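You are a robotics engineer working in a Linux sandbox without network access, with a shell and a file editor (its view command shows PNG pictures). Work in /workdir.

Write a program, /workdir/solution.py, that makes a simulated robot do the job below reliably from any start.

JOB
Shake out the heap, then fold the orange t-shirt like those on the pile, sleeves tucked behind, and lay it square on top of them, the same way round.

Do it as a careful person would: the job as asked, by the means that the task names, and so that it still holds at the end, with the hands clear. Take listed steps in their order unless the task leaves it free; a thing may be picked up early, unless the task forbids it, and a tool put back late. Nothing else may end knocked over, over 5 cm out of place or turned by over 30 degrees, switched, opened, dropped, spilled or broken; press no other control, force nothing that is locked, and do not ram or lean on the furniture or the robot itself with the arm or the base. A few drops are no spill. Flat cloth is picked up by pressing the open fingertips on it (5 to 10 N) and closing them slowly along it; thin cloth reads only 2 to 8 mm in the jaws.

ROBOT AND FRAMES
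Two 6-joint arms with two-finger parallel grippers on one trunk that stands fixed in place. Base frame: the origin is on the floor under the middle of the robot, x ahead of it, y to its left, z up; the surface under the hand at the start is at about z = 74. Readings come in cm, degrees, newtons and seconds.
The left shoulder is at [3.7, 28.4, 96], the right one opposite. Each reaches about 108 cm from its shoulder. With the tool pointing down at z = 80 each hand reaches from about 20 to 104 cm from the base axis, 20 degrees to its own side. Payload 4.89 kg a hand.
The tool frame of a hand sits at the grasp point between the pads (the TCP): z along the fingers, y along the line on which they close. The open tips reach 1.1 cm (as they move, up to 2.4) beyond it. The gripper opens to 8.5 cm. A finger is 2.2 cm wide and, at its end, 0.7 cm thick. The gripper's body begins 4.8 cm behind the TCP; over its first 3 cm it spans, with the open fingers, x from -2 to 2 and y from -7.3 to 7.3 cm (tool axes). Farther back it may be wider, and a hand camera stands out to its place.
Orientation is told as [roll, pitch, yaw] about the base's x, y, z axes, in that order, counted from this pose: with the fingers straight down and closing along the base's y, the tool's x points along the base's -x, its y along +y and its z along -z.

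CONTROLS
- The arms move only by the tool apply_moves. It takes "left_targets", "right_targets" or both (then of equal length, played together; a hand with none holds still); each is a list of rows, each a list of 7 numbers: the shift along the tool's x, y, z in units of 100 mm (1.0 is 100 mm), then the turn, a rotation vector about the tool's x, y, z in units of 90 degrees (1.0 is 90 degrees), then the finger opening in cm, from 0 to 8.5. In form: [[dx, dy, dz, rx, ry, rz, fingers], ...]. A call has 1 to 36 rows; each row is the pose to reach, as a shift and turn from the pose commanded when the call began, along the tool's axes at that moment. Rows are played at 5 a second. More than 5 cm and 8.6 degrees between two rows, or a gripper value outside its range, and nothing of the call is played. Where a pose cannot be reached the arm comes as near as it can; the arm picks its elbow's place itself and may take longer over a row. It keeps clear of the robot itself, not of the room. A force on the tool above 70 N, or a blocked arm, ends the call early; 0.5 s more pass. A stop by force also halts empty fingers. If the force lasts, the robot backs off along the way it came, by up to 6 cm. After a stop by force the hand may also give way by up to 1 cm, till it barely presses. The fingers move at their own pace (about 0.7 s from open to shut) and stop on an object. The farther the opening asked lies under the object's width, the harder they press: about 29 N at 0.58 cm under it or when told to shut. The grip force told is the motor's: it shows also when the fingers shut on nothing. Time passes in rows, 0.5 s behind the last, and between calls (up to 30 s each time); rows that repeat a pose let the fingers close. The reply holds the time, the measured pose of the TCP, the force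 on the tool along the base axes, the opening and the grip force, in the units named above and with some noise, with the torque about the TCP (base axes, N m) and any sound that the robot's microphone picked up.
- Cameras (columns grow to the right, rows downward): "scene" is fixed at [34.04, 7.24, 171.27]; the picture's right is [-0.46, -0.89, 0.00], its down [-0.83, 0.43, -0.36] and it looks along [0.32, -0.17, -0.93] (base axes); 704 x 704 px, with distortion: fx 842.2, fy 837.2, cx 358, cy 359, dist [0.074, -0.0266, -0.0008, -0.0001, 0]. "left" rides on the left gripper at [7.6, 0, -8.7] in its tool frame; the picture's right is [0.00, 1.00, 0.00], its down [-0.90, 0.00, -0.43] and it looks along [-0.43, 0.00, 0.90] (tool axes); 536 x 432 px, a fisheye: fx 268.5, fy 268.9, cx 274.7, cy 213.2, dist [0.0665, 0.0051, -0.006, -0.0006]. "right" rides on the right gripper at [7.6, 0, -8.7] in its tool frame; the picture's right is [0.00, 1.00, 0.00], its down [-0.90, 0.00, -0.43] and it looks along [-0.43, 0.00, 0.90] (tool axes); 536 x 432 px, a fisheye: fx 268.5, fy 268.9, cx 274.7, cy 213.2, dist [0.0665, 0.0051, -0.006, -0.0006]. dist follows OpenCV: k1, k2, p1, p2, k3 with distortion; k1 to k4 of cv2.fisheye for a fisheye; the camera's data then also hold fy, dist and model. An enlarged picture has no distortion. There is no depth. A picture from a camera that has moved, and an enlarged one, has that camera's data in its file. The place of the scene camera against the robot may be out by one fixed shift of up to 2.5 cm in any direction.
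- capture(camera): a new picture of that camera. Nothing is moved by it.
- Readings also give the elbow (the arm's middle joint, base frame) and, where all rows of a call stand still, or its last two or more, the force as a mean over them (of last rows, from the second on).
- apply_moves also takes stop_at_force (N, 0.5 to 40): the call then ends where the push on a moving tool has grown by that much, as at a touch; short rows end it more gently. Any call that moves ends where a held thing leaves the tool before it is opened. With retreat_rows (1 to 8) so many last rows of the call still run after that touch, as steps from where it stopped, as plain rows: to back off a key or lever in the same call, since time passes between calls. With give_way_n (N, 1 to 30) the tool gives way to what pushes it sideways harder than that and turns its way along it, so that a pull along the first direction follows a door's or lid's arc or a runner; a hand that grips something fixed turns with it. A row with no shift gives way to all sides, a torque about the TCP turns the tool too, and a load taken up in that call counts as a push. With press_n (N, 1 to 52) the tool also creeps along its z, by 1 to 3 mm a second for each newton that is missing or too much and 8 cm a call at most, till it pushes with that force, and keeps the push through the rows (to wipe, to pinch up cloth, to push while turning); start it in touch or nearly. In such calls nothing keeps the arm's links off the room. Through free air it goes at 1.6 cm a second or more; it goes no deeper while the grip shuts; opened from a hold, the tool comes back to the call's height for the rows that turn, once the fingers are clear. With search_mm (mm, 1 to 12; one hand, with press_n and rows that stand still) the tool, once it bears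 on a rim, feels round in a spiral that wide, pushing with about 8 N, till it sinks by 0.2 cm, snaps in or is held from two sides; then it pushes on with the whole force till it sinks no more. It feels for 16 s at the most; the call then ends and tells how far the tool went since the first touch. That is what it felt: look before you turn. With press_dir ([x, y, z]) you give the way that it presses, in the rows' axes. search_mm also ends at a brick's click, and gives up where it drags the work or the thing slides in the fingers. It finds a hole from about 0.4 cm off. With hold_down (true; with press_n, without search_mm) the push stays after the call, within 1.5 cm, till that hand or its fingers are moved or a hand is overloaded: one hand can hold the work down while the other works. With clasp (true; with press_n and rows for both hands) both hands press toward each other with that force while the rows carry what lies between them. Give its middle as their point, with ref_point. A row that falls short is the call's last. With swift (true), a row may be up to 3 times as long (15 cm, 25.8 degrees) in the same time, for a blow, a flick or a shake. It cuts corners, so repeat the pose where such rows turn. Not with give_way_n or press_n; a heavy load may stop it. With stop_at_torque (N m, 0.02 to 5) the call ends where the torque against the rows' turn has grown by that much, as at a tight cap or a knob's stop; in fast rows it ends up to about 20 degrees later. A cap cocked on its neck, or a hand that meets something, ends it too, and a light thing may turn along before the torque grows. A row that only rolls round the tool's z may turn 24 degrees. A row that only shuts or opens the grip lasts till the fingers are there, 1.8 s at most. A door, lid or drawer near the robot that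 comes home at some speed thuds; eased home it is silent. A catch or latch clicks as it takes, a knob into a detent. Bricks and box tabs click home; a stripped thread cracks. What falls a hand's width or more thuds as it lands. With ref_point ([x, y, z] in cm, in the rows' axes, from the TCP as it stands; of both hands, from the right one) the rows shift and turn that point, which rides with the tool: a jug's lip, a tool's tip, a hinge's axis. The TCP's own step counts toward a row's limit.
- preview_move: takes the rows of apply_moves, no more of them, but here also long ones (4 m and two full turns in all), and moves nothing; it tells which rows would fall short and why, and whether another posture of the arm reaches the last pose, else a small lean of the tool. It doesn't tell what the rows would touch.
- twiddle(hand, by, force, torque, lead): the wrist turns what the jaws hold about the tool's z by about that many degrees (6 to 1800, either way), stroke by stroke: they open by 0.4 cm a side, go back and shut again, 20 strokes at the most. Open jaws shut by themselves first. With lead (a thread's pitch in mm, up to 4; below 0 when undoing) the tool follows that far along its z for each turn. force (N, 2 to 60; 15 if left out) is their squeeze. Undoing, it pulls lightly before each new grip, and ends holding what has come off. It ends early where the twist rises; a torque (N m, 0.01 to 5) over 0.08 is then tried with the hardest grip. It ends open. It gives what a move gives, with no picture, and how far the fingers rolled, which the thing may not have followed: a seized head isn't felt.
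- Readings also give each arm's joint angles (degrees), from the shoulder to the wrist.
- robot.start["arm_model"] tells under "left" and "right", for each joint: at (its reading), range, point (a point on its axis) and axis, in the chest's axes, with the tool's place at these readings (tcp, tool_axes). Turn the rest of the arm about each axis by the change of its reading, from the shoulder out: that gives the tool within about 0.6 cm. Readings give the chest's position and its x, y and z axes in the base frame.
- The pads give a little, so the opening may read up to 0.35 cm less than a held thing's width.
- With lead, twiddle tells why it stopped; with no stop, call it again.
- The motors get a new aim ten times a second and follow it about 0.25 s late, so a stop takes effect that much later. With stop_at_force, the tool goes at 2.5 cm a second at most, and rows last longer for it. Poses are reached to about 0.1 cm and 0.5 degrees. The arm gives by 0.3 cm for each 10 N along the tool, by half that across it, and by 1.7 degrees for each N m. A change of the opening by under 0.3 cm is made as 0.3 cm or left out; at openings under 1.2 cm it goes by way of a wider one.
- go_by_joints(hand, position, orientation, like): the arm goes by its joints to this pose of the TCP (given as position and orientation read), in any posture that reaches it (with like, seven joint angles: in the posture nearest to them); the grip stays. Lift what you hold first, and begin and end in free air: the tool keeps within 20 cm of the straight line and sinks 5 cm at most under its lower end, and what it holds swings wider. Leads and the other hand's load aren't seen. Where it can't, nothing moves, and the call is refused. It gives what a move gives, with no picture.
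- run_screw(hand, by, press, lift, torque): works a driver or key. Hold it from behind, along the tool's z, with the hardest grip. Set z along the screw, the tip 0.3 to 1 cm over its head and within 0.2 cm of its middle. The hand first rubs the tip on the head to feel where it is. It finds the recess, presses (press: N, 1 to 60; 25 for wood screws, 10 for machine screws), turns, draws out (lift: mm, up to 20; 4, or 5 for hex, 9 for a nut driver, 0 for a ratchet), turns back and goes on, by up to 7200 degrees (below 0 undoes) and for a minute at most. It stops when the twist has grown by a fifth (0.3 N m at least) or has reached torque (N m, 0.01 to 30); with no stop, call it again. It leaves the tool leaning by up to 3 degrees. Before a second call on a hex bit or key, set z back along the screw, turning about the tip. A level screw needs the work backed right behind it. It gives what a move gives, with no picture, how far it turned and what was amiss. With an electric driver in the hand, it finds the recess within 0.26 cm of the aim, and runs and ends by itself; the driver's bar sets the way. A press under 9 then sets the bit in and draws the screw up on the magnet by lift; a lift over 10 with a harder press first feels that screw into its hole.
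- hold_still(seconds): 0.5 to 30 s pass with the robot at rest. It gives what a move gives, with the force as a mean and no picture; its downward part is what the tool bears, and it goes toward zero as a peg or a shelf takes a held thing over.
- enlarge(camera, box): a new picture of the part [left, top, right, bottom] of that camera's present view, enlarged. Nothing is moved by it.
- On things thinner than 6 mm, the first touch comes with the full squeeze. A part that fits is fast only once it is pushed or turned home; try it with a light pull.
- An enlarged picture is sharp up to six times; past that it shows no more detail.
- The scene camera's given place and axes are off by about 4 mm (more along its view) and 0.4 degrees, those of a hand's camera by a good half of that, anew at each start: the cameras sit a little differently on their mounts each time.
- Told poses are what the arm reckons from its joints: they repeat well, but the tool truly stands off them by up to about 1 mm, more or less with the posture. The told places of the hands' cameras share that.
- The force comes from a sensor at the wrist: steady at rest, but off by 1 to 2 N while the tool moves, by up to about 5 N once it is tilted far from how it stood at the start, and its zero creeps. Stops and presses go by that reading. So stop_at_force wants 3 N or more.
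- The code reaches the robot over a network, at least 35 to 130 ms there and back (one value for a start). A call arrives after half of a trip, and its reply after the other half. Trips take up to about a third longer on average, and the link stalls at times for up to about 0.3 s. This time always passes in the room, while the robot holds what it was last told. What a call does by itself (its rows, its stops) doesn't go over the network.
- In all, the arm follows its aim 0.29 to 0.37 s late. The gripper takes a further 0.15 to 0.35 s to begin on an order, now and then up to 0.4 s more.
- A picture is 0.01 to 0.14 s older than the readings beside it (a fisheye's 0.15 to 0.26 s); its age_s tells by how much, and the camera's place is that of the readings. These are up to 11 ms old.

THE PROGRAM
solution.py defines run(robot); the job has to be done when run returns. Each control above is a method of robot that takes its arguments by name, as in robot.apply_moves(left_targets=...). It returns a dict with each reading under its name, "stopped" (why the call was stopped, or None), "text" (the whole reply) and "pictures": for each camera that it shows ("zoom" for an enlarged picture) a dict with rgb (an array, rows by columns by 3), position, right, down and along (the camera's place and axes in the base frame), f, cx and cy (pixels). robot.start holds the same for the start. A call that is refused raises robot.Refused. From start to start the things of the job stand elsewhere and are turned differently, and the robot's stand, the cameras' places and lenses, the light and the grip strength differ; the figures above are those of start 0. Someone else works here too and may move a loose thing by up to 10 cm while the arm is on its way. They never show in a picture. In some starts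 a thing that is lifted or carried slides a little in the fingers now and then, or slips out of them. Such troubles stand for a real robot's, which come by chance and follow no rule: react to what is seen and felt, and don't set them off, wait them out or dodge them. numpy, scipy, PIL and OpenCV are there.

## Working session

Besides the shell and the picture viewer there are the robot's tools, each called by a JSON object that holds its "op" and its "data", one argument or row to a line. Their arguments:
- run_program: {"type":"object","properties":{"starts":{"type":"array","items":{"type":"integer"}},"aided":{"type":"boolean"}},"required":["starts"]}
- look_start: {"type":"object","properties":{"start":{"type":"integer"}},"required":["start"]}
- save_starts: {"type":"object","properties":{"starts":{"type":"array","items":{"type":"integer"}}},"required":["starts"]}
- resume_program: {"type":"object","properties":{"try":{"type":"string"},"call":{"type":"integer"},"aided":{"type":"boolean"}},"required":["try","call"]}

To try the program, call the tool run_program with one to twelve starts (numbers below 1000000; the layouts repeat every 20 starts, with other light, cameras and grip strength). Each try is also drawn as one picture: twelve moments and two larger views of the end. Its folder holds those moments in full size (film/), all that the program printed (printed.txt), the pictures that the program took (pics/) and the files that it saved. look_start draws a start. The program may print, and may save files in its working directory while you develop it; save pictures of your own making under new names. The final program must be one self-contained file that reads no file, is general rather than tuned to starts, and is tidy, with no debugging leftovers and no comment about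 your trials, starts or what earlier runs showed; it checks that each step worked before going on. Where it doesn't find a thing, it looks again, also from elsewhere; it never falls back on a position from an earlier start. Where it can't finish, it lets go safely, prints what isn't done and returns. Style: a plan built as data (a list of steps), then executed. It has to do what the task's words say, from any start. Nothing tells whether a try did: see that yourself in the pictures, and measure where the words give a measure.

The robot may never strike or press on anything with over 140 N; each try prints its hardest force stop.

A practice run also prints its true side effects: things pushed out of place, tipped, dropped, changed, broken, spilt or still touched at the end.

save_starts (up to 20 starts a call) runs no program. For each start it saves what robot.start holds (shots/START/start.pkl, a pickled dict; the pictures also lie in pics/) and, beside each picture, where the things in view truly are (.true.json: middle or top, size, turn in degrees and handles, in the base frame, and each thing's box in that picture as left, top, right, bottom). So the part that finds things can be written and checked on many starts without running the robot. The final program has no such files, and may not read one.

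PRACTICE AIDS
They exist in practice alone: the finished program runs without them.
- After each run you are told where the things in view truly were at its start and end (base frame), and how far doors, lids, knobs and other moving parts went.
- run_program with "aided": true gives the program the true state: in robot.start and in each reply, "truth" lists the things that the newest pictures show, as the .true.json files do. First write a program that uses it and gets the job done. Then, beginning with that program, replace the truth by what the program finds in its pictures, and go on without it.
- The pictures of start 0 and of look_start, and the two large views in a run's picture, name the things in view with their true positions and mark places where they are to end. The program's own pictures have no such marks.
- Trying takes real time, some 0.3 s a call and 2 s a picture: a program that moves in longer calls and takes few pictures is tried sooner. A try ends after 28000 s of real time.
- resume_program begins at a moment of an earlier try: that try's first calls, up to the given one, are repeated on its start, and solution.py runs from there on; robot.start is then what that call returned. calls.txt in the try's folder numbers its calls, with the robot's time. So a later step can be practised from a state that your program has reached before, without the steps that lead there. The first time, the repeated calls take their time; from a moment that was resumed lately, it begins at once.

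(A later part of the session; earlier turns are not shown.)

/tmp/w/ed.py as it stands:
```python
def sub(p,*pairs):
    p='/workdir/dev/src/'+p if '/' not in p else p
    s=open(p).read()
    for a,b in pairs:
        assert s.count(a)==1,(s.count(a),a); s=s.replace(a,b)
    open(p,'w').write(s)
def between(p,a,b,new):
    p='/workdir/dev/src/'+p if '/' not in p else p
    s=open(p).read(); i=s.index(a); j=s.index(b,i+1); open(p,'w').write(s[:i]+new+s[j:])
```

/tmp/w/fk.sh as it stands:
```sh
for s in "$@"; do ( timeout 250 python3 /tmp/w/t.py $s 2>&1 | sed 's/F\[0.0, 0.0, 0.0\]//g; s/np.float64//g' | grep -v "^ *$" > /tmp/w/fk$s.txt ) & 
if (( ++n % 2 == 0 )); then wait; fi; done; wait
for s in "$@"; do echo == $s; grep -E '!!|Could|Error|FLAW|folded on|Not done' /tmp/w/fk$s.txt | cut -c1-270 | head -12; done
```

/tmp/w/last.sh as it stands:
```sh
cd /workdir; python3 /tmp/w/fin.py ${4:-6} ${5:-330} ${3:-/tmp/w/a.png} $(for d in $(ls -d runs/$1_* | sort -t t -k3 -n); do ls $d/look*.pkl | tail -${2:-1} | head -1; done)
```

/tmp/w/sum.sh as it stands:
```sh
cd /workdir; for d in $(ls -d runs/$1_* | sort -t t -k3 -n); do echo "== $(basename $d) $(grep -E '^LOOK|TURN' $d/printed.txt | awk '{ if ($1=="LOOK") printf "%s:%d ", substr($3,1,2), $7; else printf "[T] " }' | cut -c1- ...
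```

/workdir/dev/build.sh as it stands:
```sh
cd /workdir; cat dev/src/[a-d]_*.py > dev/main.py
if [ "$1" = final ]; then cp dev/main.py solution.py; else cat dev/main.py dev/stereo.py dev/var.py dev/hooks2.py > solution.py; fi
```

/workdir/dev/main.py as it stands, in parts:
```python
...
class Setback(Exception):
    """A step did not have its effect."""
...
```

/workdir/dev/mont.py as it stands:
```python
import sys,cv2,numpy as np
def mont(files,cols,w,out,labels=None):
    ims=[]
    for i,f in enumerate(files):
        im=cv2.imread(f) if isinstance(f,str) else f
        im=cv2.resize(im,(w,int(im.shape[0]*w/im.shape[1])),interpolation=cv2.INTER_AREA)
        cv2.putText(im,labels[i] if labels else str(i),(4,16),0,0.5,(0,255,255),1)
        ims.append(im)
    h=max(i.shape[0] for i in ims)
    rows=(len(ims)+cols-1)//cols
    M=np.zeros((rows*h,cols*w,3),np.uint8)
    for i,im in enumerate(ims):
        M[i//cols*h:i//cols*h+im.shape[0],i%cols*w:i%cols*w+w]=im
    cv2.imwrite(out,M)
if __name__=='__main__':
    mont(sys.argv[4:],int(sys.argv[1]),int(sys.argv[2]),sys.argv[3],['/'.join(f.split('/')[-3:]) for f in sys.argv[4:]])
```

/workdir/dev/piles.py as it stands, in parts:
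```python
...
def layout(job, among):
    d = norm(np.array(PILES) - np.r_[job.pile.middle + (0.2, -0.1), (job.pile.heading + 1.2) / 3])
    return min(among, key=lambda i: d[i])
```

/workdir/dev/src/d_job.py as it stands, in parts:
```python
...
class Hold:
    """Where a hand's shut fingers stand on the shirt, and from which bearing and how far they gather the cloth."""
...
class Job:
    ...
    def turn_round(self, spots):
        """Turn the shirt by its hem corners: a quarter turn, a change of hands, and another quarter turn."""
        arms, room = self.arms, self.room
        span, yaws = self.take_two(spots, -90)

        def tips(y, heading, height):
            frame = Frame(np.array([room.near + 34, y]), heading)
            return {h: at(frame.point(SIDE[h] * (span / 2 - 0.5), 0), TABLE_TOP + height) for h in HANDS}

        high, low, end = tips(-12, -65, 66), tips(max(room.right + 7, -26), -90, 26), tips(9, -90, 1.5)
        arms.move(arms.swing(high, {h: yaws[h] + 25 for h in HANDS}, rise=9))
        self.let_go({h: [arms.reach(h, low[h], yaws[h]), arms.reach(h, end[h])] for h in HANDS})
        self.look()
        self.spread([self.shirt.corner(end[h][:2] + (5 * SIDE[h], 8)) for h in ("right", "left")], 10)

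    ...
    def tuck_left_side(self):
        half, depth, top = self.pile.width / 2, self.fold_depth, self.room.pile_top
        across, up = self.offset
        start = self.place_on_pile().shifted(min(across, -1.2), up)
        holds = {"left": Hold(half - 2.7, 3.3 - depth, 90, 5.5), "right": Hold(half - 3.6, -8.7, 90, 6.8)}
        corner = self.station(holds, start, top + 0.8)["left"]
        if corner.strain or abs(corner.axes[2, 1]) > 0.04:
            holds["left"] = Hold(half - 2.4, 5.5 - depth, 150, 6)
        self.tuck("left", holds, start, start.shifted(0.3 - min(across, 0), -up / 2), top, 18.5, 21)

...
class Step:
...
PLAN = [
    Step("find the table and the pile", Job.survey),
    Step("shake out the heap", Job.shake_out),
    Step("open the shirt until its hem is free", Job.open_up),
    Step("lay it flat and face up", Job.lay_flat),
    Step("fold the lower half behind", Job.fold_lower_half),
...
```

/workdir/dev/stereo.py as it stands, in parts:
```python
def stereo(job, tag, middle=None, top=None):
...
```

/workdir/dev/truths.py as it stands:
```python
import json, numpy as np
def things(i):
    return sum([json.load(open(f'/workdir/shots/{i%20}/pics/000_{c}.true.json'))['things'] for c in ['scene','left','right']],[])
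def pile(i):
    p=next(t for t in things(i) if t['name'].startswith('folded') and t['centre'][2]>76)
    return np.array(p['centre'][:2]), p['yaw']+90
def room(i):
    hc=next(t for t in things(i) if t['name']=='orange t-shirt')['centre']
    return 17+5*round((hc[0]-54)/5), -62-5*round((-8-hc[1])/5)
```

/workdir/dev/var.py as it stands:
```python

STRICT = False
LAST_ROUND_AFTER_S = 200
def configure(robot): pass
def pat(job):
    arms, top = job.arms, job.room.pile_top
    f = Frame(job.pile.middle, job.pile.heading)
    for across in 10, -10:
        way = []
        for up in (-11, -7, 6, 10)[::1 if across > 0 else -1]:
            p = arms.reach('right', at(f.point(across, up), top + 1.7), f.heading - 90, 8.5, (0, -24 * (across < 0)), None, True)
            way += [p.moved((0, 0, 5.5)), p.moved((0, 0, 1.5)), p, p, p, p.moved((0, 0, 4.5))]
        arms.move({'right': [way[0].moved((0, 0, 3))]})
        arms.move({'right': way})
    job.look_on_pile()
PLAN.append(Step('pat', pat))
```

```bash
cd /workdir; for n in 031 032; do grep -h "^   #[3-6] " runs/${n}_*/printed.txt | sed 's/real [0-9]*//' | cut -c1-290; done; python3 /tmp/w/fin.py 5 390 /tmp/w/a.png "runs/029_*/look*" "runs/03[12]_*/look*"
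```

```text
   #3 rows 8 t 318.9 +3.3  L [26.2, -37.5, 80.8] [3, -23, -129] o0.40 F[-0.4, 2.5, 5.3] R [50.2, -40.9, 80.8] [0, 0, -4] o0.75 F[0.6, 2.4, 7.7] {'press_n': 7} 
   #4 rows 11 t 323.3 +4.4  L [26.1, -55.4, 100.4] [18, -38, -134] o0.36 F[1.2, 1.6, 1.3] R [49.8, -58.8, 101.0] [-16, -1, -3] o0.60 F[-0.2, 0.2, 0.5]  
   #5 rows 11 t 327.6 +4.3  L [26.4, -35.7, 82.5] [9, -18, -129] o0.36 F[0.7, -0.2, 1.6] R [50.7, -39.2, 82.2] [0, 0, -4] o0.60 F[-0.1, 0.0, 1.2]  
   #6 rows 7 t 329.8 +2.2  L [23.9, -30.1, 92.8] [12, -21, -130] o4.28 F[0.8, 0.6, 0.2] R [50.7, -35.4, 93.3] [0, 0, -4] o4.32 F[0.6, 0.6, -0.1]  
   #3 rows 8 t 317.8 +2.9  L [25.9, -36.2, 81.0] [-3, -24, -93] o0.36 F[-4.4, 2.8, 8.1] R [50.1, -40.9, 80.8] [0, 0, -4] o0.52 F[0.2, 1.8, 7.9] {'press_n': 7} 
   #4 rows 11 t 322.0 +4.2  L [26.4, -54.5, 100.4] [-11, -36, -90] o0.33 F[0.9, 1.3, 0.9] R [49.8, -59.0, 100.8] [-16, -1, -4] o0.52 F[-0.3, 0.2, 0.6]  
   #5 rows 10 t 326.2 +4.2  L [26.5, -34.6, 82.6] [-3, -20, -93] o0.33 F[0.6, 0.8, 1.4] R [50.5, -39.0, 82.3] [0, 0, -4] o0.52 F[0.2, -0.5, 1.1]  
   #6 rows 7 t 328.4 +2.2  L [24.6, -31.9, 93.1] [-2, -20, -94] o4.32 F[0.3, 1.0, 0.4] R [50.8, -35.5, 93.4] [0, 0, -4] o4.32 F[0.4, 0.2, 0.0]  
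```

View /tmp/w/a.png

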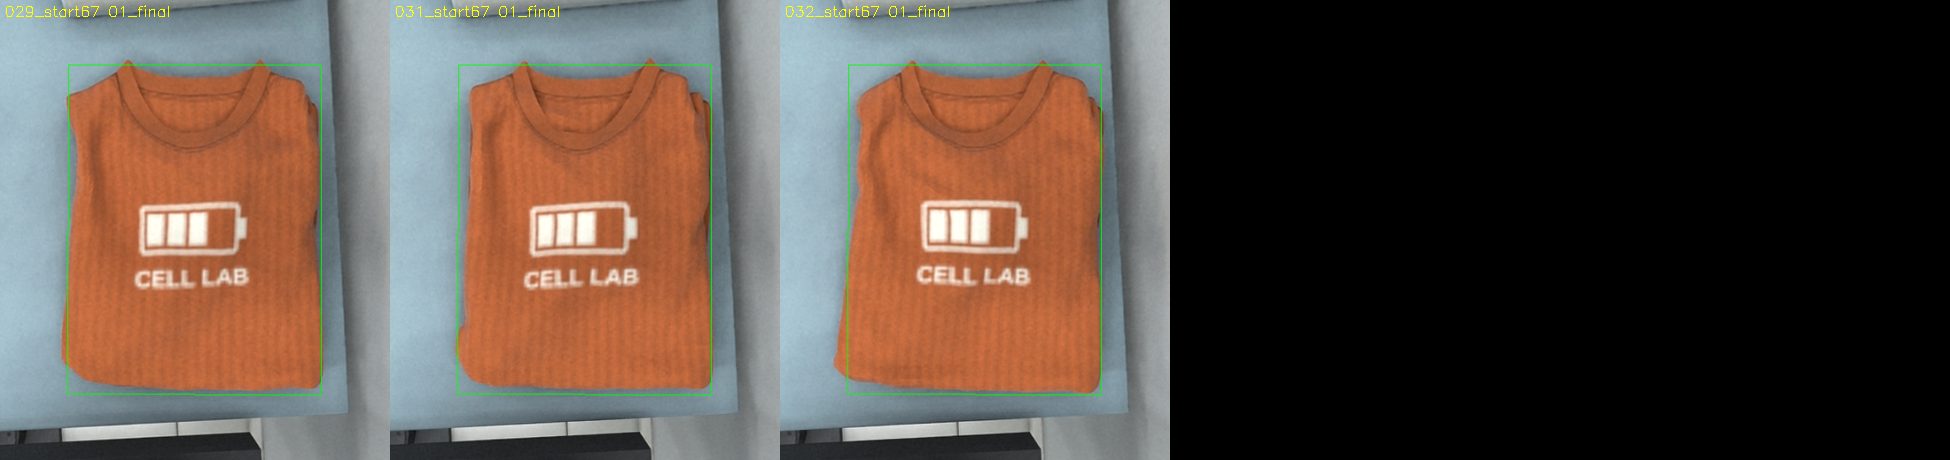

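```bash
cd /workdir; python3 - <<'E'
import sys; sys.path.insert(0,'/tmp/w')
from ed import *
sub('d_job.py',("Hold(half - 2.4, 5.5 - depth, 150, 6)","Hold(half - 2.5, 3.5 - depth, 165, 4.1, 3)"),("Hold(half - 3.6, -8.7, 90, 6.8)","Hold(half - 3.3, -8.7, 90, 6.8)"))
E
cat dev/piles.py | cut -c1-200; ( cat dev/piles.py; cat <<'E'

STRICT = True
LAST_ROUND_AFTER_S = 450
def configure(robot): pass
def finish(job):
    if layout(job, [3, 17, 5, 14, 11, 10, 2, 9, 13, 12, 18, 19]) in (3, 9) and not hasattr(job, 'forced'):
        job.forced = True
        raise Setback('forced')
    stereo(job, 'end')
PLAN.append(Step('finish', finish))
E
) > dev/var.py; sh dev/build.sh; bash /tmp/w/fk.sh 3 5 14 19 13 2
```

```text
PILES = [[50.4, -45.7, 0.6666666666666666], [46.0, -46.1, -1.6666666666666667], [40.8, -44.2, -1.6666666666666667], [57.7, -40.3, 1.0], [51.7, -54.5, -1.0], [47.6, -44.6, 5.0], [45.6, -45.0, -0.666666
def layout(job, among):
    d = norm(np.array(PILES) - np.r_[job.pile.middle + (0.2, -0.1), (job.pile.heading + 1.2) / 3])
    return min(among, key=lambda i: d[i])
== 3
   #62 rows 7 t 146.5 +2.1 real 0 L [83.3, 9.0, 89.0] [0, 0, -45] o4.30  R [40.1, 9.0, 89.0] [0, 0, 45] o4.30    !! ARMS r6 elb-w3 1.4
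Could not finish: forced
   #156 rows 7 t 370.8 +2.1 real 0 L [83.3, 9.0, 89.0] [0, 0, -45] o4.30  R [40.1, 9.0, 89.0] [0, 0, 45] o4.30    !! ARMS r6 elb-w3 1.4
IndexError: list index out of range
== 5
The shirt lies folded on the pile.
== 14
The shirt lies folded on the pile.
== 19
   #108 rows 4 t 252.3 +1.5 real 0 R [42.4, -69.0, 81.1] [0, 0, 0] o5.50    !! WALL r2 right body 0.7
   #109 rows 8 t 254.6 +2.3 real 0 R [42.5, -66.3, 81.2] [0, 0, 0] o0.70  {'press_n': 7}  !! WALL r0 right body 0.7
   #111 rows 7 t 258.4 +2.1 real 0 R [42.0, -68.3, 91.7] [-32, 0, 0] o4.30    !! WALL r3 right body 0.9
   #117 rows 11 t 272.9 +2.9 real 0 L [30.0, -62.5, 99.6] [32, -69, -127] o0.70  R [54.0, -69.5, 101.2] [-8, -4, 0] o0.70    !! WALL r8 right body 1.0
The shirt lies folded on the pile.
== 13
The shirt lies folded on the pile.
== 2
The shirt lies folded on the pile.
```

```bash
cd /workdir; sed -i 's/tips(9, -90, 1.5)/tips(7, -81, 1.5)/' dev/src/d_job.py; sh dev/build.sh; bash /tmp/w/fk.sh 4 18
```

```text
== 4
The shirt lies folded on the pile.
== 18
The shirt lies folded on the pile.
```

{"op": "run_program", "data": {
  "starts": [63,89,77,85,94,91,90,62,73,72,78,119],
  "aided": true
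}}

```text
start 63: the program ran to its end; ended at 816 s after 350 calls; force stops 0; side effects: none; picture: runs/033_start63/film.png
truly, at the start (base frame, cm): orange t-shirt middle [63.2, -6.7, 78.4], its own corners (two of the hem, then the upper outer ends) [[53.8, -7.6, 74.4], [64.2, -4.9, 74.2], [55.1, -19.3, 75.2], [56.3, -0.8, 74.1]], the middle of its top edge [74.1, -9.9, 74.5], 12% lying open; folded orange t-shirt middle [57.7, -40.3, 76.9], turned -87.0 degrees; folded orange t-shirt middle [59.2, -39.6, 74.9], turned -90.0 degrees
truly, at the end (base frame, cm): orange t-shirt middle [55.7, -42.2, 79.4], its own corners (two of the hem, then the upper outer ends) [[67.9, -38.9, 78.4], [65.5, -51.5, 79.8], [61.9, -35.8, 78.0], [61.3, -43.5, 79.1]], the middle of its top edge [72.9, -41.2, 78.1], 28% lying open

start 89: the program ran to its end; ended at 935 s after 390 calls; force stops 0; side effects: none; picture: runs/033_start89/film.png
truly, at the start (base frame, cm): orange t-shirt middle [54.8, -13.8, 79.4], its own corners (two of the hem, then the upper outer ends) [[63.0, -17.7, 74.2], [60.5, -15.9, 74.2], [63.6, -8.9, 76.6], [62.5, -9.7, 74.1]], the middle of its top edge [51.8, -12.8, 82.7], 10% lying open; folded orange t-shirt middle [41.1, -46.8, 76.9], turned -90.0 degrees; folded orange t-shirt middle [42.8, -46.4, 74.9], turned -93.0 degrees
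truly, at the end (base frame, cm): orange t-shirt middle [40.6, -48.7, 79.2], its own corners (two of the hem, then the upper outer ends) [[53.2, -48.6, 78.3], [52.5, -55.4, 78.3], [43.5, -46.6, 79.0], [49.9, -49.8, 78.6]], the middle of its top edge [57.6, -48.2, 78.2], 28% lying open

start 77: the program ran to its end; ended at 330 s after 149 calls; force stops 0; side effects: none; picture: runs/033_start77/film.png
truly, at the start (base frame, cm): orange t-shirt middle [59.8, -8.8, 79.4], its own corners (two of the hem, then the upper outer ends) [[68.0, -12.7, 74.2], [65.5, -10.9, 74.2], [68.6, -3.9, 76.6], [67.5, -4.7, 74.1]], the middle of its top edge [56.8, -7.8, 82.7], 10% lying open; folded orange t-shirt middle [53.4, -43.4, 76.9], turned -91.0 degrees; folded orange t-shirt middle [55.1, -43.2, 74.9], turned -93.0 degrees; white shirt tub middle [90.1, -45.5, 78.2], turned -91.0 degrees
truly, at the end (base frame, cm): orange t-shirt middle [50.9, -44.7, 79.5], its own corners (two of the hem, then the upper outer ends) [[46.4, -32.8, 78.1], [61.9, -53.2, 78.7], [59.9, -36.9, 78.0], [58.1, -45.0, 78.9]], the middle of its top edge [69.9, -44.2, 78.1], 28% lying open

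start 85: the program ran to its end; ended at 965 s after 427 calls; force stops 0; side effects: none; picture: runs/033_start85/film.png
truly, at the start (base frame, cm): orange t-shirt middle [59.8, -13.8, 79.4], its own corners (two of the hem, then the upper outer ends) [[68.0, -17.7, 74.2], [65.5, -15.9, 74.2], [68.6, -8.9, 76.6], [67.5, -9.7, 74.1]], the middle of its top edge [56.8, -12.8, 82.7], 10% lying open; folded orange t-shirt middle [47.6, -44.6, 76.9], turned -75.0 degrees; folded orange t-shirt middle [48.8, -43.5, 74.9], turned -78.0 degrees
truly, at the end (base frame, cm): orange t-shirt middle [44.6, -46.2, 79.5], its own corners (two of the hem, then the upper outer ends) [[31.3, -35.4, 78.0], [30.3, -43.0, 78.1], [54.8, -39.4, 78.5], [55.7, -46.6, 78.4]], the middle of its top edge [66.2, -41.3, 78.0], 32% lying open

start 94: the program ran to its end; ended at 344 s after 152 calls; force stops 0; side effects: none; picture: runs/033_start94/film.png
truly, at the start (base frame, cm): orange t-shirt middle [53.2, -9.2, 79.4], its own corners (two of the hem, then the upper outer ends) [[45.0, -5.2, 74.2], [47.5, -7.0, 74.2], [44.4, -14.0, 76.6], [45.5, -13.3, 74.1]], the middle of its top edge [56.2, -10.1, 82.7], 10% lying open; folded orange t-shirt middle [41.9, -42.1, 76.9], turned -88.0 degrees; folded orange t-shirt middle [43.6, -41.5, 74.9], turned -91.0 degrees; white shirt tub middle [84.0, -41.6, 78.2], turned -86.0 degrees
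truly, at the end (base frame, cm): orange t-shirt middle [39.3, -42.8, 79.6], its own corners (two of the hem, then the upper outer ends) [[38.0, -30.0, 78.1], [53.2, -47.4, 78.1], [41.8, -44.5, 78.4], [47.5, -40.6, 79.2]], the middle of its top edge [56.3, -41.1, 78.1], 27% lying open

start 91: the program ran to its end; ended at 334 s after 151 calls; force stops 0; side effects: none; picture: runs/033_start91/film.png
truly, at the start (base frame, cm): orange t-shirt middle [59.8, -13.8, 79.4], its own corners (two of the hem, then the upper outer ends) [[68.0, -17.8, 74.2], [65.5, -16.0, 74.2], [68.6, -9.0, 76.6], [67.5, -9.7, 74.1]], the middle of its top edge [56.8, -12.8, 82.7], 10% lying open; folded orange t-shirt middle [44.7, -44.8, 76.9], turned -88.0 degrees; folded orange t-shirt middle [46.4, -44.3, 74.9], turned -91.0 degrees
truly, at the end (base frame, cm): orange t-shirt middle [43.8, -45.7, 79.4], its own corners (two of the hem, then the upper outer ends) [[57.3, -45.6, 78.1], [55.5, -49.1, 78.9], [50.3, -38.0, 78.2], [51.6, -47.1, 78.9]], the middle of its top edge [61.0, -45.1, 78.1], 26% lying open

start 90: the program ran to its end; ended at 342 s after 149 calls; force stops 0; side effects: none; picture: runs/033_start90/film.png
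truly, at the start (base frame, cm): orange t-shirt middle [54.8, -8.8, 79.4], its own corners (two of the hem, then the upper outer ends) [[63.0, -12.8, 74.2], [60.5, -11.0, 74.2], [63.6, -4.0, 76.6], [62.5, -4.7, 74.1]], the middle of its top edge [51.8, -7.8, 82.7], 10% lying open; folded orange t-shirt middle [44.0, -40.5, 76.9], turned -87.0 degrees; folded orange t-shirt middle [45.5, -39.8, 74.9], turned -90.0 degrees; white shirt tub middle [82.0, -44.0, 78.2], turned -77.0 degrees
truly, at the end (base frame, cm): orange t-shirt middle [43.0, -41.1, 79.2], its own corners (two of the hem, then the upper outer ends) [[56.8, -37.7, 78.1], [53.9, -46.1, 78.5], [48.7, -43.3, 79.0], [51.0, -41.6, 78.9]], the middle of its top edge [60.9, -40.0, 78.1], 28% lying open

start 62: the program ran to its end; ended at 344 s after 152 calls; force stops 0; side effects: none; picture: runs/033_start62/film.png
truly, at the start (base frame, cm): orange t-shirt middle [53.2, -14.2, 79.4], its own corners (two of the hem, then the upper outer ends) [[45.0, -10.2, 74.2], [47.5, -12.0, 74.2], [44.4, -19.0, 76.6], [45.5, -18.3, 74.1]], the middle of its top edge [56.2, -15.2, 82.7], 10% lying open; folded orange t-shirt middle [40.8, -44.3, 76.9], turned -95.0 degrees; folded orange t-shirt middle [42.4, -44.6, 74.9], turned -98.0 degrees; white shirt tub middle [80.3, -47.9, 78.2], turned -88.0 degrees
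truly, at the end (base frame, cm): orange t-shirt middle [38.7, -45.1, 79.4], its own corners (two of the hem, then the upper outer ends) [[50.4, -46.2, 78.3], [48.6, -52.6, 78.4], [41.0, -46.9, 79.6], [46.4, -46.3, 80.7]], the middle of its top edge [56.8, -45.2, 78.1], 29% lying open

start 73: the program ran to its end; ended at 270 s after 130 calls; force stops 1, the hardest at 70 N; side effects: none; picture: runs/033_start73/film.png
truly, at the start (base frame, cm): orange t-shirt middle [53.2, -6.7, 78.4], its own corners (two of the hem, then the upper outer ends) [[43.8, -7.6, 74.4], [54.2, -4.9, 74.2], [45.1, -19.3, 75.2], [46.3, -0.8, 74.1]], the middle of its top edge [64.1, -9.9, 74.5], 12% lying open; white shirt tub middle [82.9, -43.9, 78.2], turned -84.0 degrees; folded orange t-shirt middle [41.2, -43.3, 76.9], turned -89.0 degrees; folded orange t-shirt middle [42.9, -42.8, 74.9], turned -91.0 degrees
truly, at the end (base frame, cm): orange t-shirt middle [41.3, -43.7, 79.4], its own corners (two of the hem, then the upper outer ends) [[54.7, -41.4, 78.4], [51.8, -50.0, 78.5], [47.7, -40.1, 78.5], [47.8, -38.3, 78.0]], the middle of its top edge [58.7, -41.8, 78.1], 28% lying open

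start 72: the program ran to its end; ended at 342 s after 152 calls; force stops 0; side effects: none; picture: runs/033_start72/film.png
truly, at the start (base frame, cm): orange t-shirt middle [58.3, -19.2, 79.4], its own corners (two of the hem, then the upper outer ends) [[50.0, -15.2, 74.2], [52.5, -17.0, 74.2], [49.4, -24.0, 76.6], [50.5, -23.3, 74.1]], the middle of its top edge [61.2, -20.1, 82.7], 10% lying open; folded orange t-shirt middle [45.6, -52.0, 76.9], turned -98.0 degrees; folded orange t-shirt middle [47.2, -52.0, 74.9], turned -101.0 degrees; white shirt tub middle [89.4, -54.9, 78.2], turned -91.0 degrees
truly, at the end (base frame, cm): orange t-shirt middle [43.4, -53.6, 79.6], its own corners (two of the hem, then the upper outer ends) [[39.9, -41.9, 78.4], [51.8, -63.8, 78.8], [49.4, -50.1, 78.0], [50.4, -53.1, 78.5]], the middle of its top edge [61.7, -54.7, 78.1], 28% lying open

start 78: the program ran to its end; ended at 251 s after 115 calls; force stops 0; side effects: none; picture: runs/033_start78/film.png
truly, at the start (base frame, cm): orange t-shirt middle [64.9, -21.2, 78.4], its own corners (two of the hem, then the upper outer ends) [[74.2, -20.4, 74.4], [63.8, -23.1, 74.2], [72.9, -8.7, 75.2], [71.7, -27.2, 74.1]], the middle of its top edge [53.9, -18.1, 74.5], 12% lying open; folded orange t-shirt middle [53.3, -51.6, 76.9], turned -99.0 degrees; folded orange t-shirt middle [54.8, -51.5, 74.9], turned -102.0 degrees
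truly, at the end (base frame, cm): orange t-shirt middle [51.4, -51.9, 79.3], its own corners (two of the hem, then the upper outer ends) [[60.8, -53.8, 78.5], [61.2, -57.2, 78.5], [59.1, -47.0, 78.1], [57.7, -53.6, 78.4]], the middle of its top edge [70.7, -53.2, 78.1], 29% lying open

start 119: the program ran to its end; ended at 613 s after 258 calls; force stops 0; side effects: none; picture: runs/033_start119/film.png
truly, at the start (base frame, cm): orange t-shirt middle [53.2, -21.7, 78.4], its own corners (two of the hem, then the upper outer ends) [[43.8, -22.5, 74.4], [54.3, -19.9, 74.2], [45.2, -34.3, 75.2], [46.3, -15.8, 74.1]], the middle of its top edge [64.1, -24.9, 74.5], 12% lying open; folded orange t-shirt middle [43.8, -59.8, 76.9], turned -88.0 degrees; folded orange t-shirt middle [45.4, -59.2, 74.9], turned -90.0 degrees
truly, at the end (base frame, cm): orange t-shirt middle [41.5, -60.3, 79.7], its own corners (two of the hem, then the upper outer ends) [[38.9, -45.0, 76.8], [48.3, -70.2, 79.4], [46.2, -58.4, 79.4], [49.9, -57.4, 79.4]], the middle of its top edge [59.8, -56.8, 78.1], 27% lying open
```

```bash
cd /workdir; sh /tmp/w/sum.sh 033 | cut -c1-210; sh /tmp/w/last.sh 033 1 /tmp/w/a.png 4 440; grep -h -B2 "passed its limit" runs/033_*/printed.txt | cut -c1-330; grep -c "out of reach" runs/033_*/printed.txt
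```

```text
== 033_start62 sh:369 sh:977 sh:971 op:2453 la:2570 la:3027 [T] la:1611 la:2890 fo:1743 tu:1406 fi:1242 fi:992 
ONPILE mid [-1.5 -1.2] turn -0.4 edge [15.1 15.  14.5 14.1 13.8 13. ] box 36.5 x 36.5 stack 36.5 x 36.7 bare 0.5 out 0.6
ONPILE mid [-0.3 -0.4] turn 0.3 edge [15.5 15.6 15.  15.  14.5 14.4] box 28.8 x 36.6 stack 28.8 x 36.9 bare 0.5 out 0.7
== 033_start63 sh:420 sh:750 sh:839 op:2128 la:2498 la:3005 fo:1740 sh:1751 sh:1202 sh:1263 op:1805 la:2702 la:2090 la:2465 la:2905 fo:1744 tu:1351 fi:1201 fi:956 sh:0 fi:955 sh:773 sh:955 op:1525 la:2241 [T] l
FLAW the fold is not at the pile's length
Could not fold the lower half behind: the fold is not at the pile's length
ONPILE mid [-1.2 -1.3] turn -1.2 edge [15.  14.8 14.4 13.7 12.7 12.5] box 35.9 x 36.6 stack 35.9 x 36.6 bare 0.5 out 0.6
ONPILE mid [-0.4 -0.3] turn -1.1 edge [15.6 15.4 14.9 14.5 13.8 13.4] box 28.0 x 35.8 stack 28.3 x 36.1 bare 1.5 out 0.6
Could not finish: forced
ONPILE mid [-1.4 -0.9] turn -1.1 edge [13.7 14.  13.6 13.2 13.2 13.3] box 35.3 x 35.6 stack 35.5 x 35.8 bare 1.5 out 0.8
ONPILE mid [-1.1 -0.4] turn -3.1 edge [14.5 14.4 14.  13.9 13.8 13.9] box 28.7 x 35.2 stack 28.7 x 35.2 bare 0.7 out 0.5
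== 033_start72 sh:370 sh:820 sh:877 op:2193 la:2608 la:2980 [T] la:1753 la:2867 fo:1746 tu:1387 fi:1249 fi:987 
ONPILE mid [-0.7 -0.8] turn 0.1 edge [14.8 15.6 15.2 15.1 14.6 14.7] box 36.9 x 36.7 stack 36.9 x 36.7 bare 0.5 out 0.4
ONPILE mid [-0.5  0.4] turn -0.6 edge [15.2 15.8 15.6 15.4 15.  14.9] box 29.1 x 37.3 stack 29.1 x 37.3 bare 2.1 out 1.2
== 033_start73 sh:414 sh:969 sh:947 op:2093 la:2600 la:3037 fo:1716 tu:1350 fi:1187 fi:973 
ONPILE mid [-1.   0.3] turn 0.5 edge [13.9 13.9 13.7 13.2 13.5 13.8] box 35.7 x 35.4 stack 35.7 x 36.5 bare 1.0 out 1.0
ONPILE mid [0.  0.6] turn 0.5 edge [14.4 14.7 14.7 14.5 14.3 14.6] box 28.4 x 36.4 stack 28.4 x 36.9 bare 1.5 out 0.2
== 033_start77 sh:353 sh:816 sh:1057 op:1884 la:2525 la:2999 [T] la:1502 la:2870 fo:1753 tu:1338 fi:1140 fi:942 
ONPILE mid [-1.1  0. ] turn -0.4 edge [12.7 12.5 12.3 12.4 12.7 12.6] box 34.4 x 35.6 stack 34.4 x 35.9 bare 1.0 out 0.4
ONPILE mid [-0.7 -0.1] turn 1.0 edge [13.  13.7 13.6 13.6 13.8 14. ] box 26.9 x 36.9 stack 26.9 x 36.9 bare 1.0 out 1.3
== 033_start78 sh:443 sh:972 sh:911 op:2601 la:2950 fo:1732 tu:1352 fi:1226 fi:1022 
ONPILE mid [-1.1  0.1] turn 0.0 edge [14.1 14.3 14.1 13.4 13.3 13.3] box 35.6 x 37.1 stack 35.6 x 37.4 bare 0.5 out 0.8
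ONPILE mid [-0.5  0.4] turn 1.4 edge [14.5 14.8 14.5 14.1 14.  13.9] box 28.2 x 38.3 stack 28.2 x 38.3 bare 0.5 out 0.5
== 033_start85 sh:371 sh:873 sh:920 op:1422 la:2770 la:2557 la:2798 la:2642 [T] la:1243 la:2957 fo:1827 tu:1412 fi:1214 fi:943 sh:0 fi:943 sh:685 sh:951 op:2305 la:2431 la:2894 fo:1840 tu:1499 fi:1265 fi:1008 s
ONPILE mid [-1.   0.2] turn -1.2 edge [12.2 11.7 12.4 12.4 12.4 12.2] box 34.5 x 37.9 stack 34.5 x 38.2 bare 1.1 out 1.1
ONPILE mid [-0.6  0.2] turn -1.9 edge [12.  11.9 12.  11.9 12.9 12.6] box 26.2 x 39.4 stack 27.4 x 39.0 bare 2.0 out 0.4
FLAW it does not lie square on the pile
Could not see that it lies square on the pile: it does not lie square on the pile
ONPILE mid [-1.4  0.2] turn -2.5 edge [13.3 13.1 13.5 13.5 13.5 13.6] box 36.1 x 38.7 stack 36.1 x 38.7 bare 2.2 out 0.3
ONPILE mid [-0.6  0.4] turn -3.2 edge [14.1 13.8 13.8 13.7 13.8 13.9] box 27.9 x 38.4 stack 27.9 x 38.7 bare 1.0 out 0.5
FLAW it does not lie square on the pile
Could not see that it lies square on the pile: it does not lie square on the pile
FLAW the fold is not at the pile's length
ONPILE mid [-1.8  0. ] turn -1.4 edge [15.8 15.2 14.3 14.2 14.3 14.3] box 36.9 x 37.5 stack 37.2 x 37.6 bare 1.1 out 2.1
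ONPILE mid [-0.4  0.5] turn -0.0 edge [16.4 16.  15.4 15.1 15.2 15.5] box 29.9 x 39.3 stack 29.9 x 39.2 bare 1.4 out 1.0
FLAW it does not lie square on the pile
FLAW it has not the pile's size
== 033_start89 sh:358 sh:890 sh:1115 op:1398 sh:1397 sh:897 sh:979 op:2089 la:3024 la:2648 la:2742 la:2463 la:2849 la:2699 la:2947 [T] la:1600 la:2938 fo:1800 tu:1381 fi:1225 fi:944 sh:0 fi:949 sh:646 sh:1068 o
Could not open the shirt until its hem is free: the shirt stays bunched
ONPILE mid [-0.6 -0.1] turn 0.5 edge [15.3 15.6 14.8 14.2 14.5 13.9] box 35.7 x 36.9 stack 35.7 x 36.9 bare 0.5 out 0.8
ONPILE mid [-0.3  0.4] turn -3.2 edge [15.1 14.5 13.9 13.3 12.4 12.1] box 26.7 x 37.3 stack 28.7 x 37.7 bare 3.0 out 0.9
FLAW it does not lie square on the pile
Could not see that it lies square on the pile: it does not lie square on the pile
ONPILE mid [-0.7  0.5] turn -0.7 edge [14.9 14.9 14.8 14.3 14.  13.7] box 35.7 x 36.7 stack 36.2 x 36.9 bare 1.5 out 0.5
ONPILE mid [0.3 0.6] turn 0.4 edge [15.2 15.5 15.3 15.1 15.1 14.7] box 28.5 x 36.2 stack 28.5 x 36.5 bare 1.0 out 1.0
Could not finish: forced
Not done: finish
== 033_start90 sh:367 sh:964 sh:878 op:2028 la:2437 la:3107 [T] la:1615 la:2777 fo:1685 tu:1305 fi:1185 fi:961 
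ONPILE mid [-1.9  0.2] turn -2.5 edge [13.2 13.2 13.1 12.5 12.4 12.1] box 35.6 x 36.5 stack 35.5 x 36.7 bare 1.5 out 1.0
ONPILE mid [-0.   0.5] turn -1.0 edge [14.3 14.3 14.1 14.2 14.  14. ] box 27.7 x 36.0 stack 27.7 x 36.2 bare 0.5 out 0.8
== 033_start91 sh:369 sh:939 sh:905 op:2021 la:2663 la:2855 la:2571 la:2895 fo:1672 tu:1262 fi:1133 fi:926 
ONPILE mid [-1.4 -0.6] turn -1.5 edge [12.9 13.3 13.2 12.9 12.5 12.5] box 34.7 x 35.3 stack 35.0 x 35.4 bare 1.5 out 0.9
ONPILE mid [-0.5 -0.2] turn -0.6 edge [13.1 13.5 13.5 13.5 13.5 13.5] box 27.7 x 35.4 stack 27.7 x 35.4 bare 1.8 out 0.2
== 033_start94 sh:363 sh:862 sh:968 op:2353 la:2532 la:2904 [T] la:1455 la:2966 fo:1701 tu:1338 fi:1196 fi:946 
ONPILE mid [-1.1 -0.3] turn -2.3 edge [14.9 14.5 14.1 13.7 13.  12.3] box 35.7 x 36.0 stack 35.7 x 36.3 bare 0.5 out 0.8
ONPILE mid [-0.3 -0.3] turn -1.9 edge [14.8 14.7 14.3 14.  13.3 12.7] box 28.4 x 35.9 stack 28.2 x 35.9 bare 2.5 out 1.0
== 033_start119 sh:421 sh:1025 sh:936 op:2289 la:2724 [T] la:1394 la:3046 la:2692 la:3011 fo:1767 sh:1776 sh:1013 sh:995 op:2107 la:2930 la:2678 la:3036 fo:1719 tu:1379 fi:989 fi:1129 fi:922 
FLAW the fold is not at the pile's length
Could not fold the lower half behind: the fold is not at the pile's length
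ONPILE mid [ 5.9 -0.3] turn -0.7 edge [15.2 15.2 14.8 14.6 13.9 13.9] box 29.5 x 35.2 stack 34.2 x 35.8 bare 5.5 out 0.4
ONPILE mid [-0.6 -0.4] turn 3.2 edge [12.8 13.4 13.6 13.2 13.3 13.2] box 34.8 x 35.5 stack 34.8 x 35.7 bare 1.5 out 0.5
ONPILE mid [ 0.2 -0.3] turn 4.7 edge [13.3 14.1 14.1 13.8 14.1 14.4] box 27.9 x 36.2 stack 28.0 x 36.5 bare 1.5 out 1.0
   #1 rows 13 t 3.2 +3.2 real 3 L [41.8, 18.0, 144.0] [0, -8, 0] o8.52 F[0.6, 0.8, -0.4] R [41.9, -18.1, 144.0] [0, -8, 0] o8.52 F[-0.3, -0.2, -0.1]  
   #4 rows 12 t 6.5 +3.3 real 3 R [41.3, -42.8, 92.3] [0, 0, 0] o3.00 F[-0.3, 0.0, 0.7]  
   #5 rows 31 t 12.6 +6.1 real 6 R [41.4, -43.0, 80.0] [0, 0, 0] o3.00 F[-1.3, -0.7, 3.2] {'stop_at_force': 3} stopped in row 28 (right hand): the force on the tool passed its limit at 70 N (the readin
runs/033_start119/printed.txt:0
runs/033_start62/printed.txt:0
runs/033_start63/printed.txt:0
runs/033_start72/printed.txt:0
runs/033_start73/printed.txt:0
runs/033_start77/printed.txt:0
runs/033_start78/printed.txt:0
runs/033_start85/printed.txt:0
runs/033_start89/printed.txt:0
runs/033_start90/printed.txt:0
runs/033_start91/printed.txt:0
runs/033_start94/printed.txt:0
```

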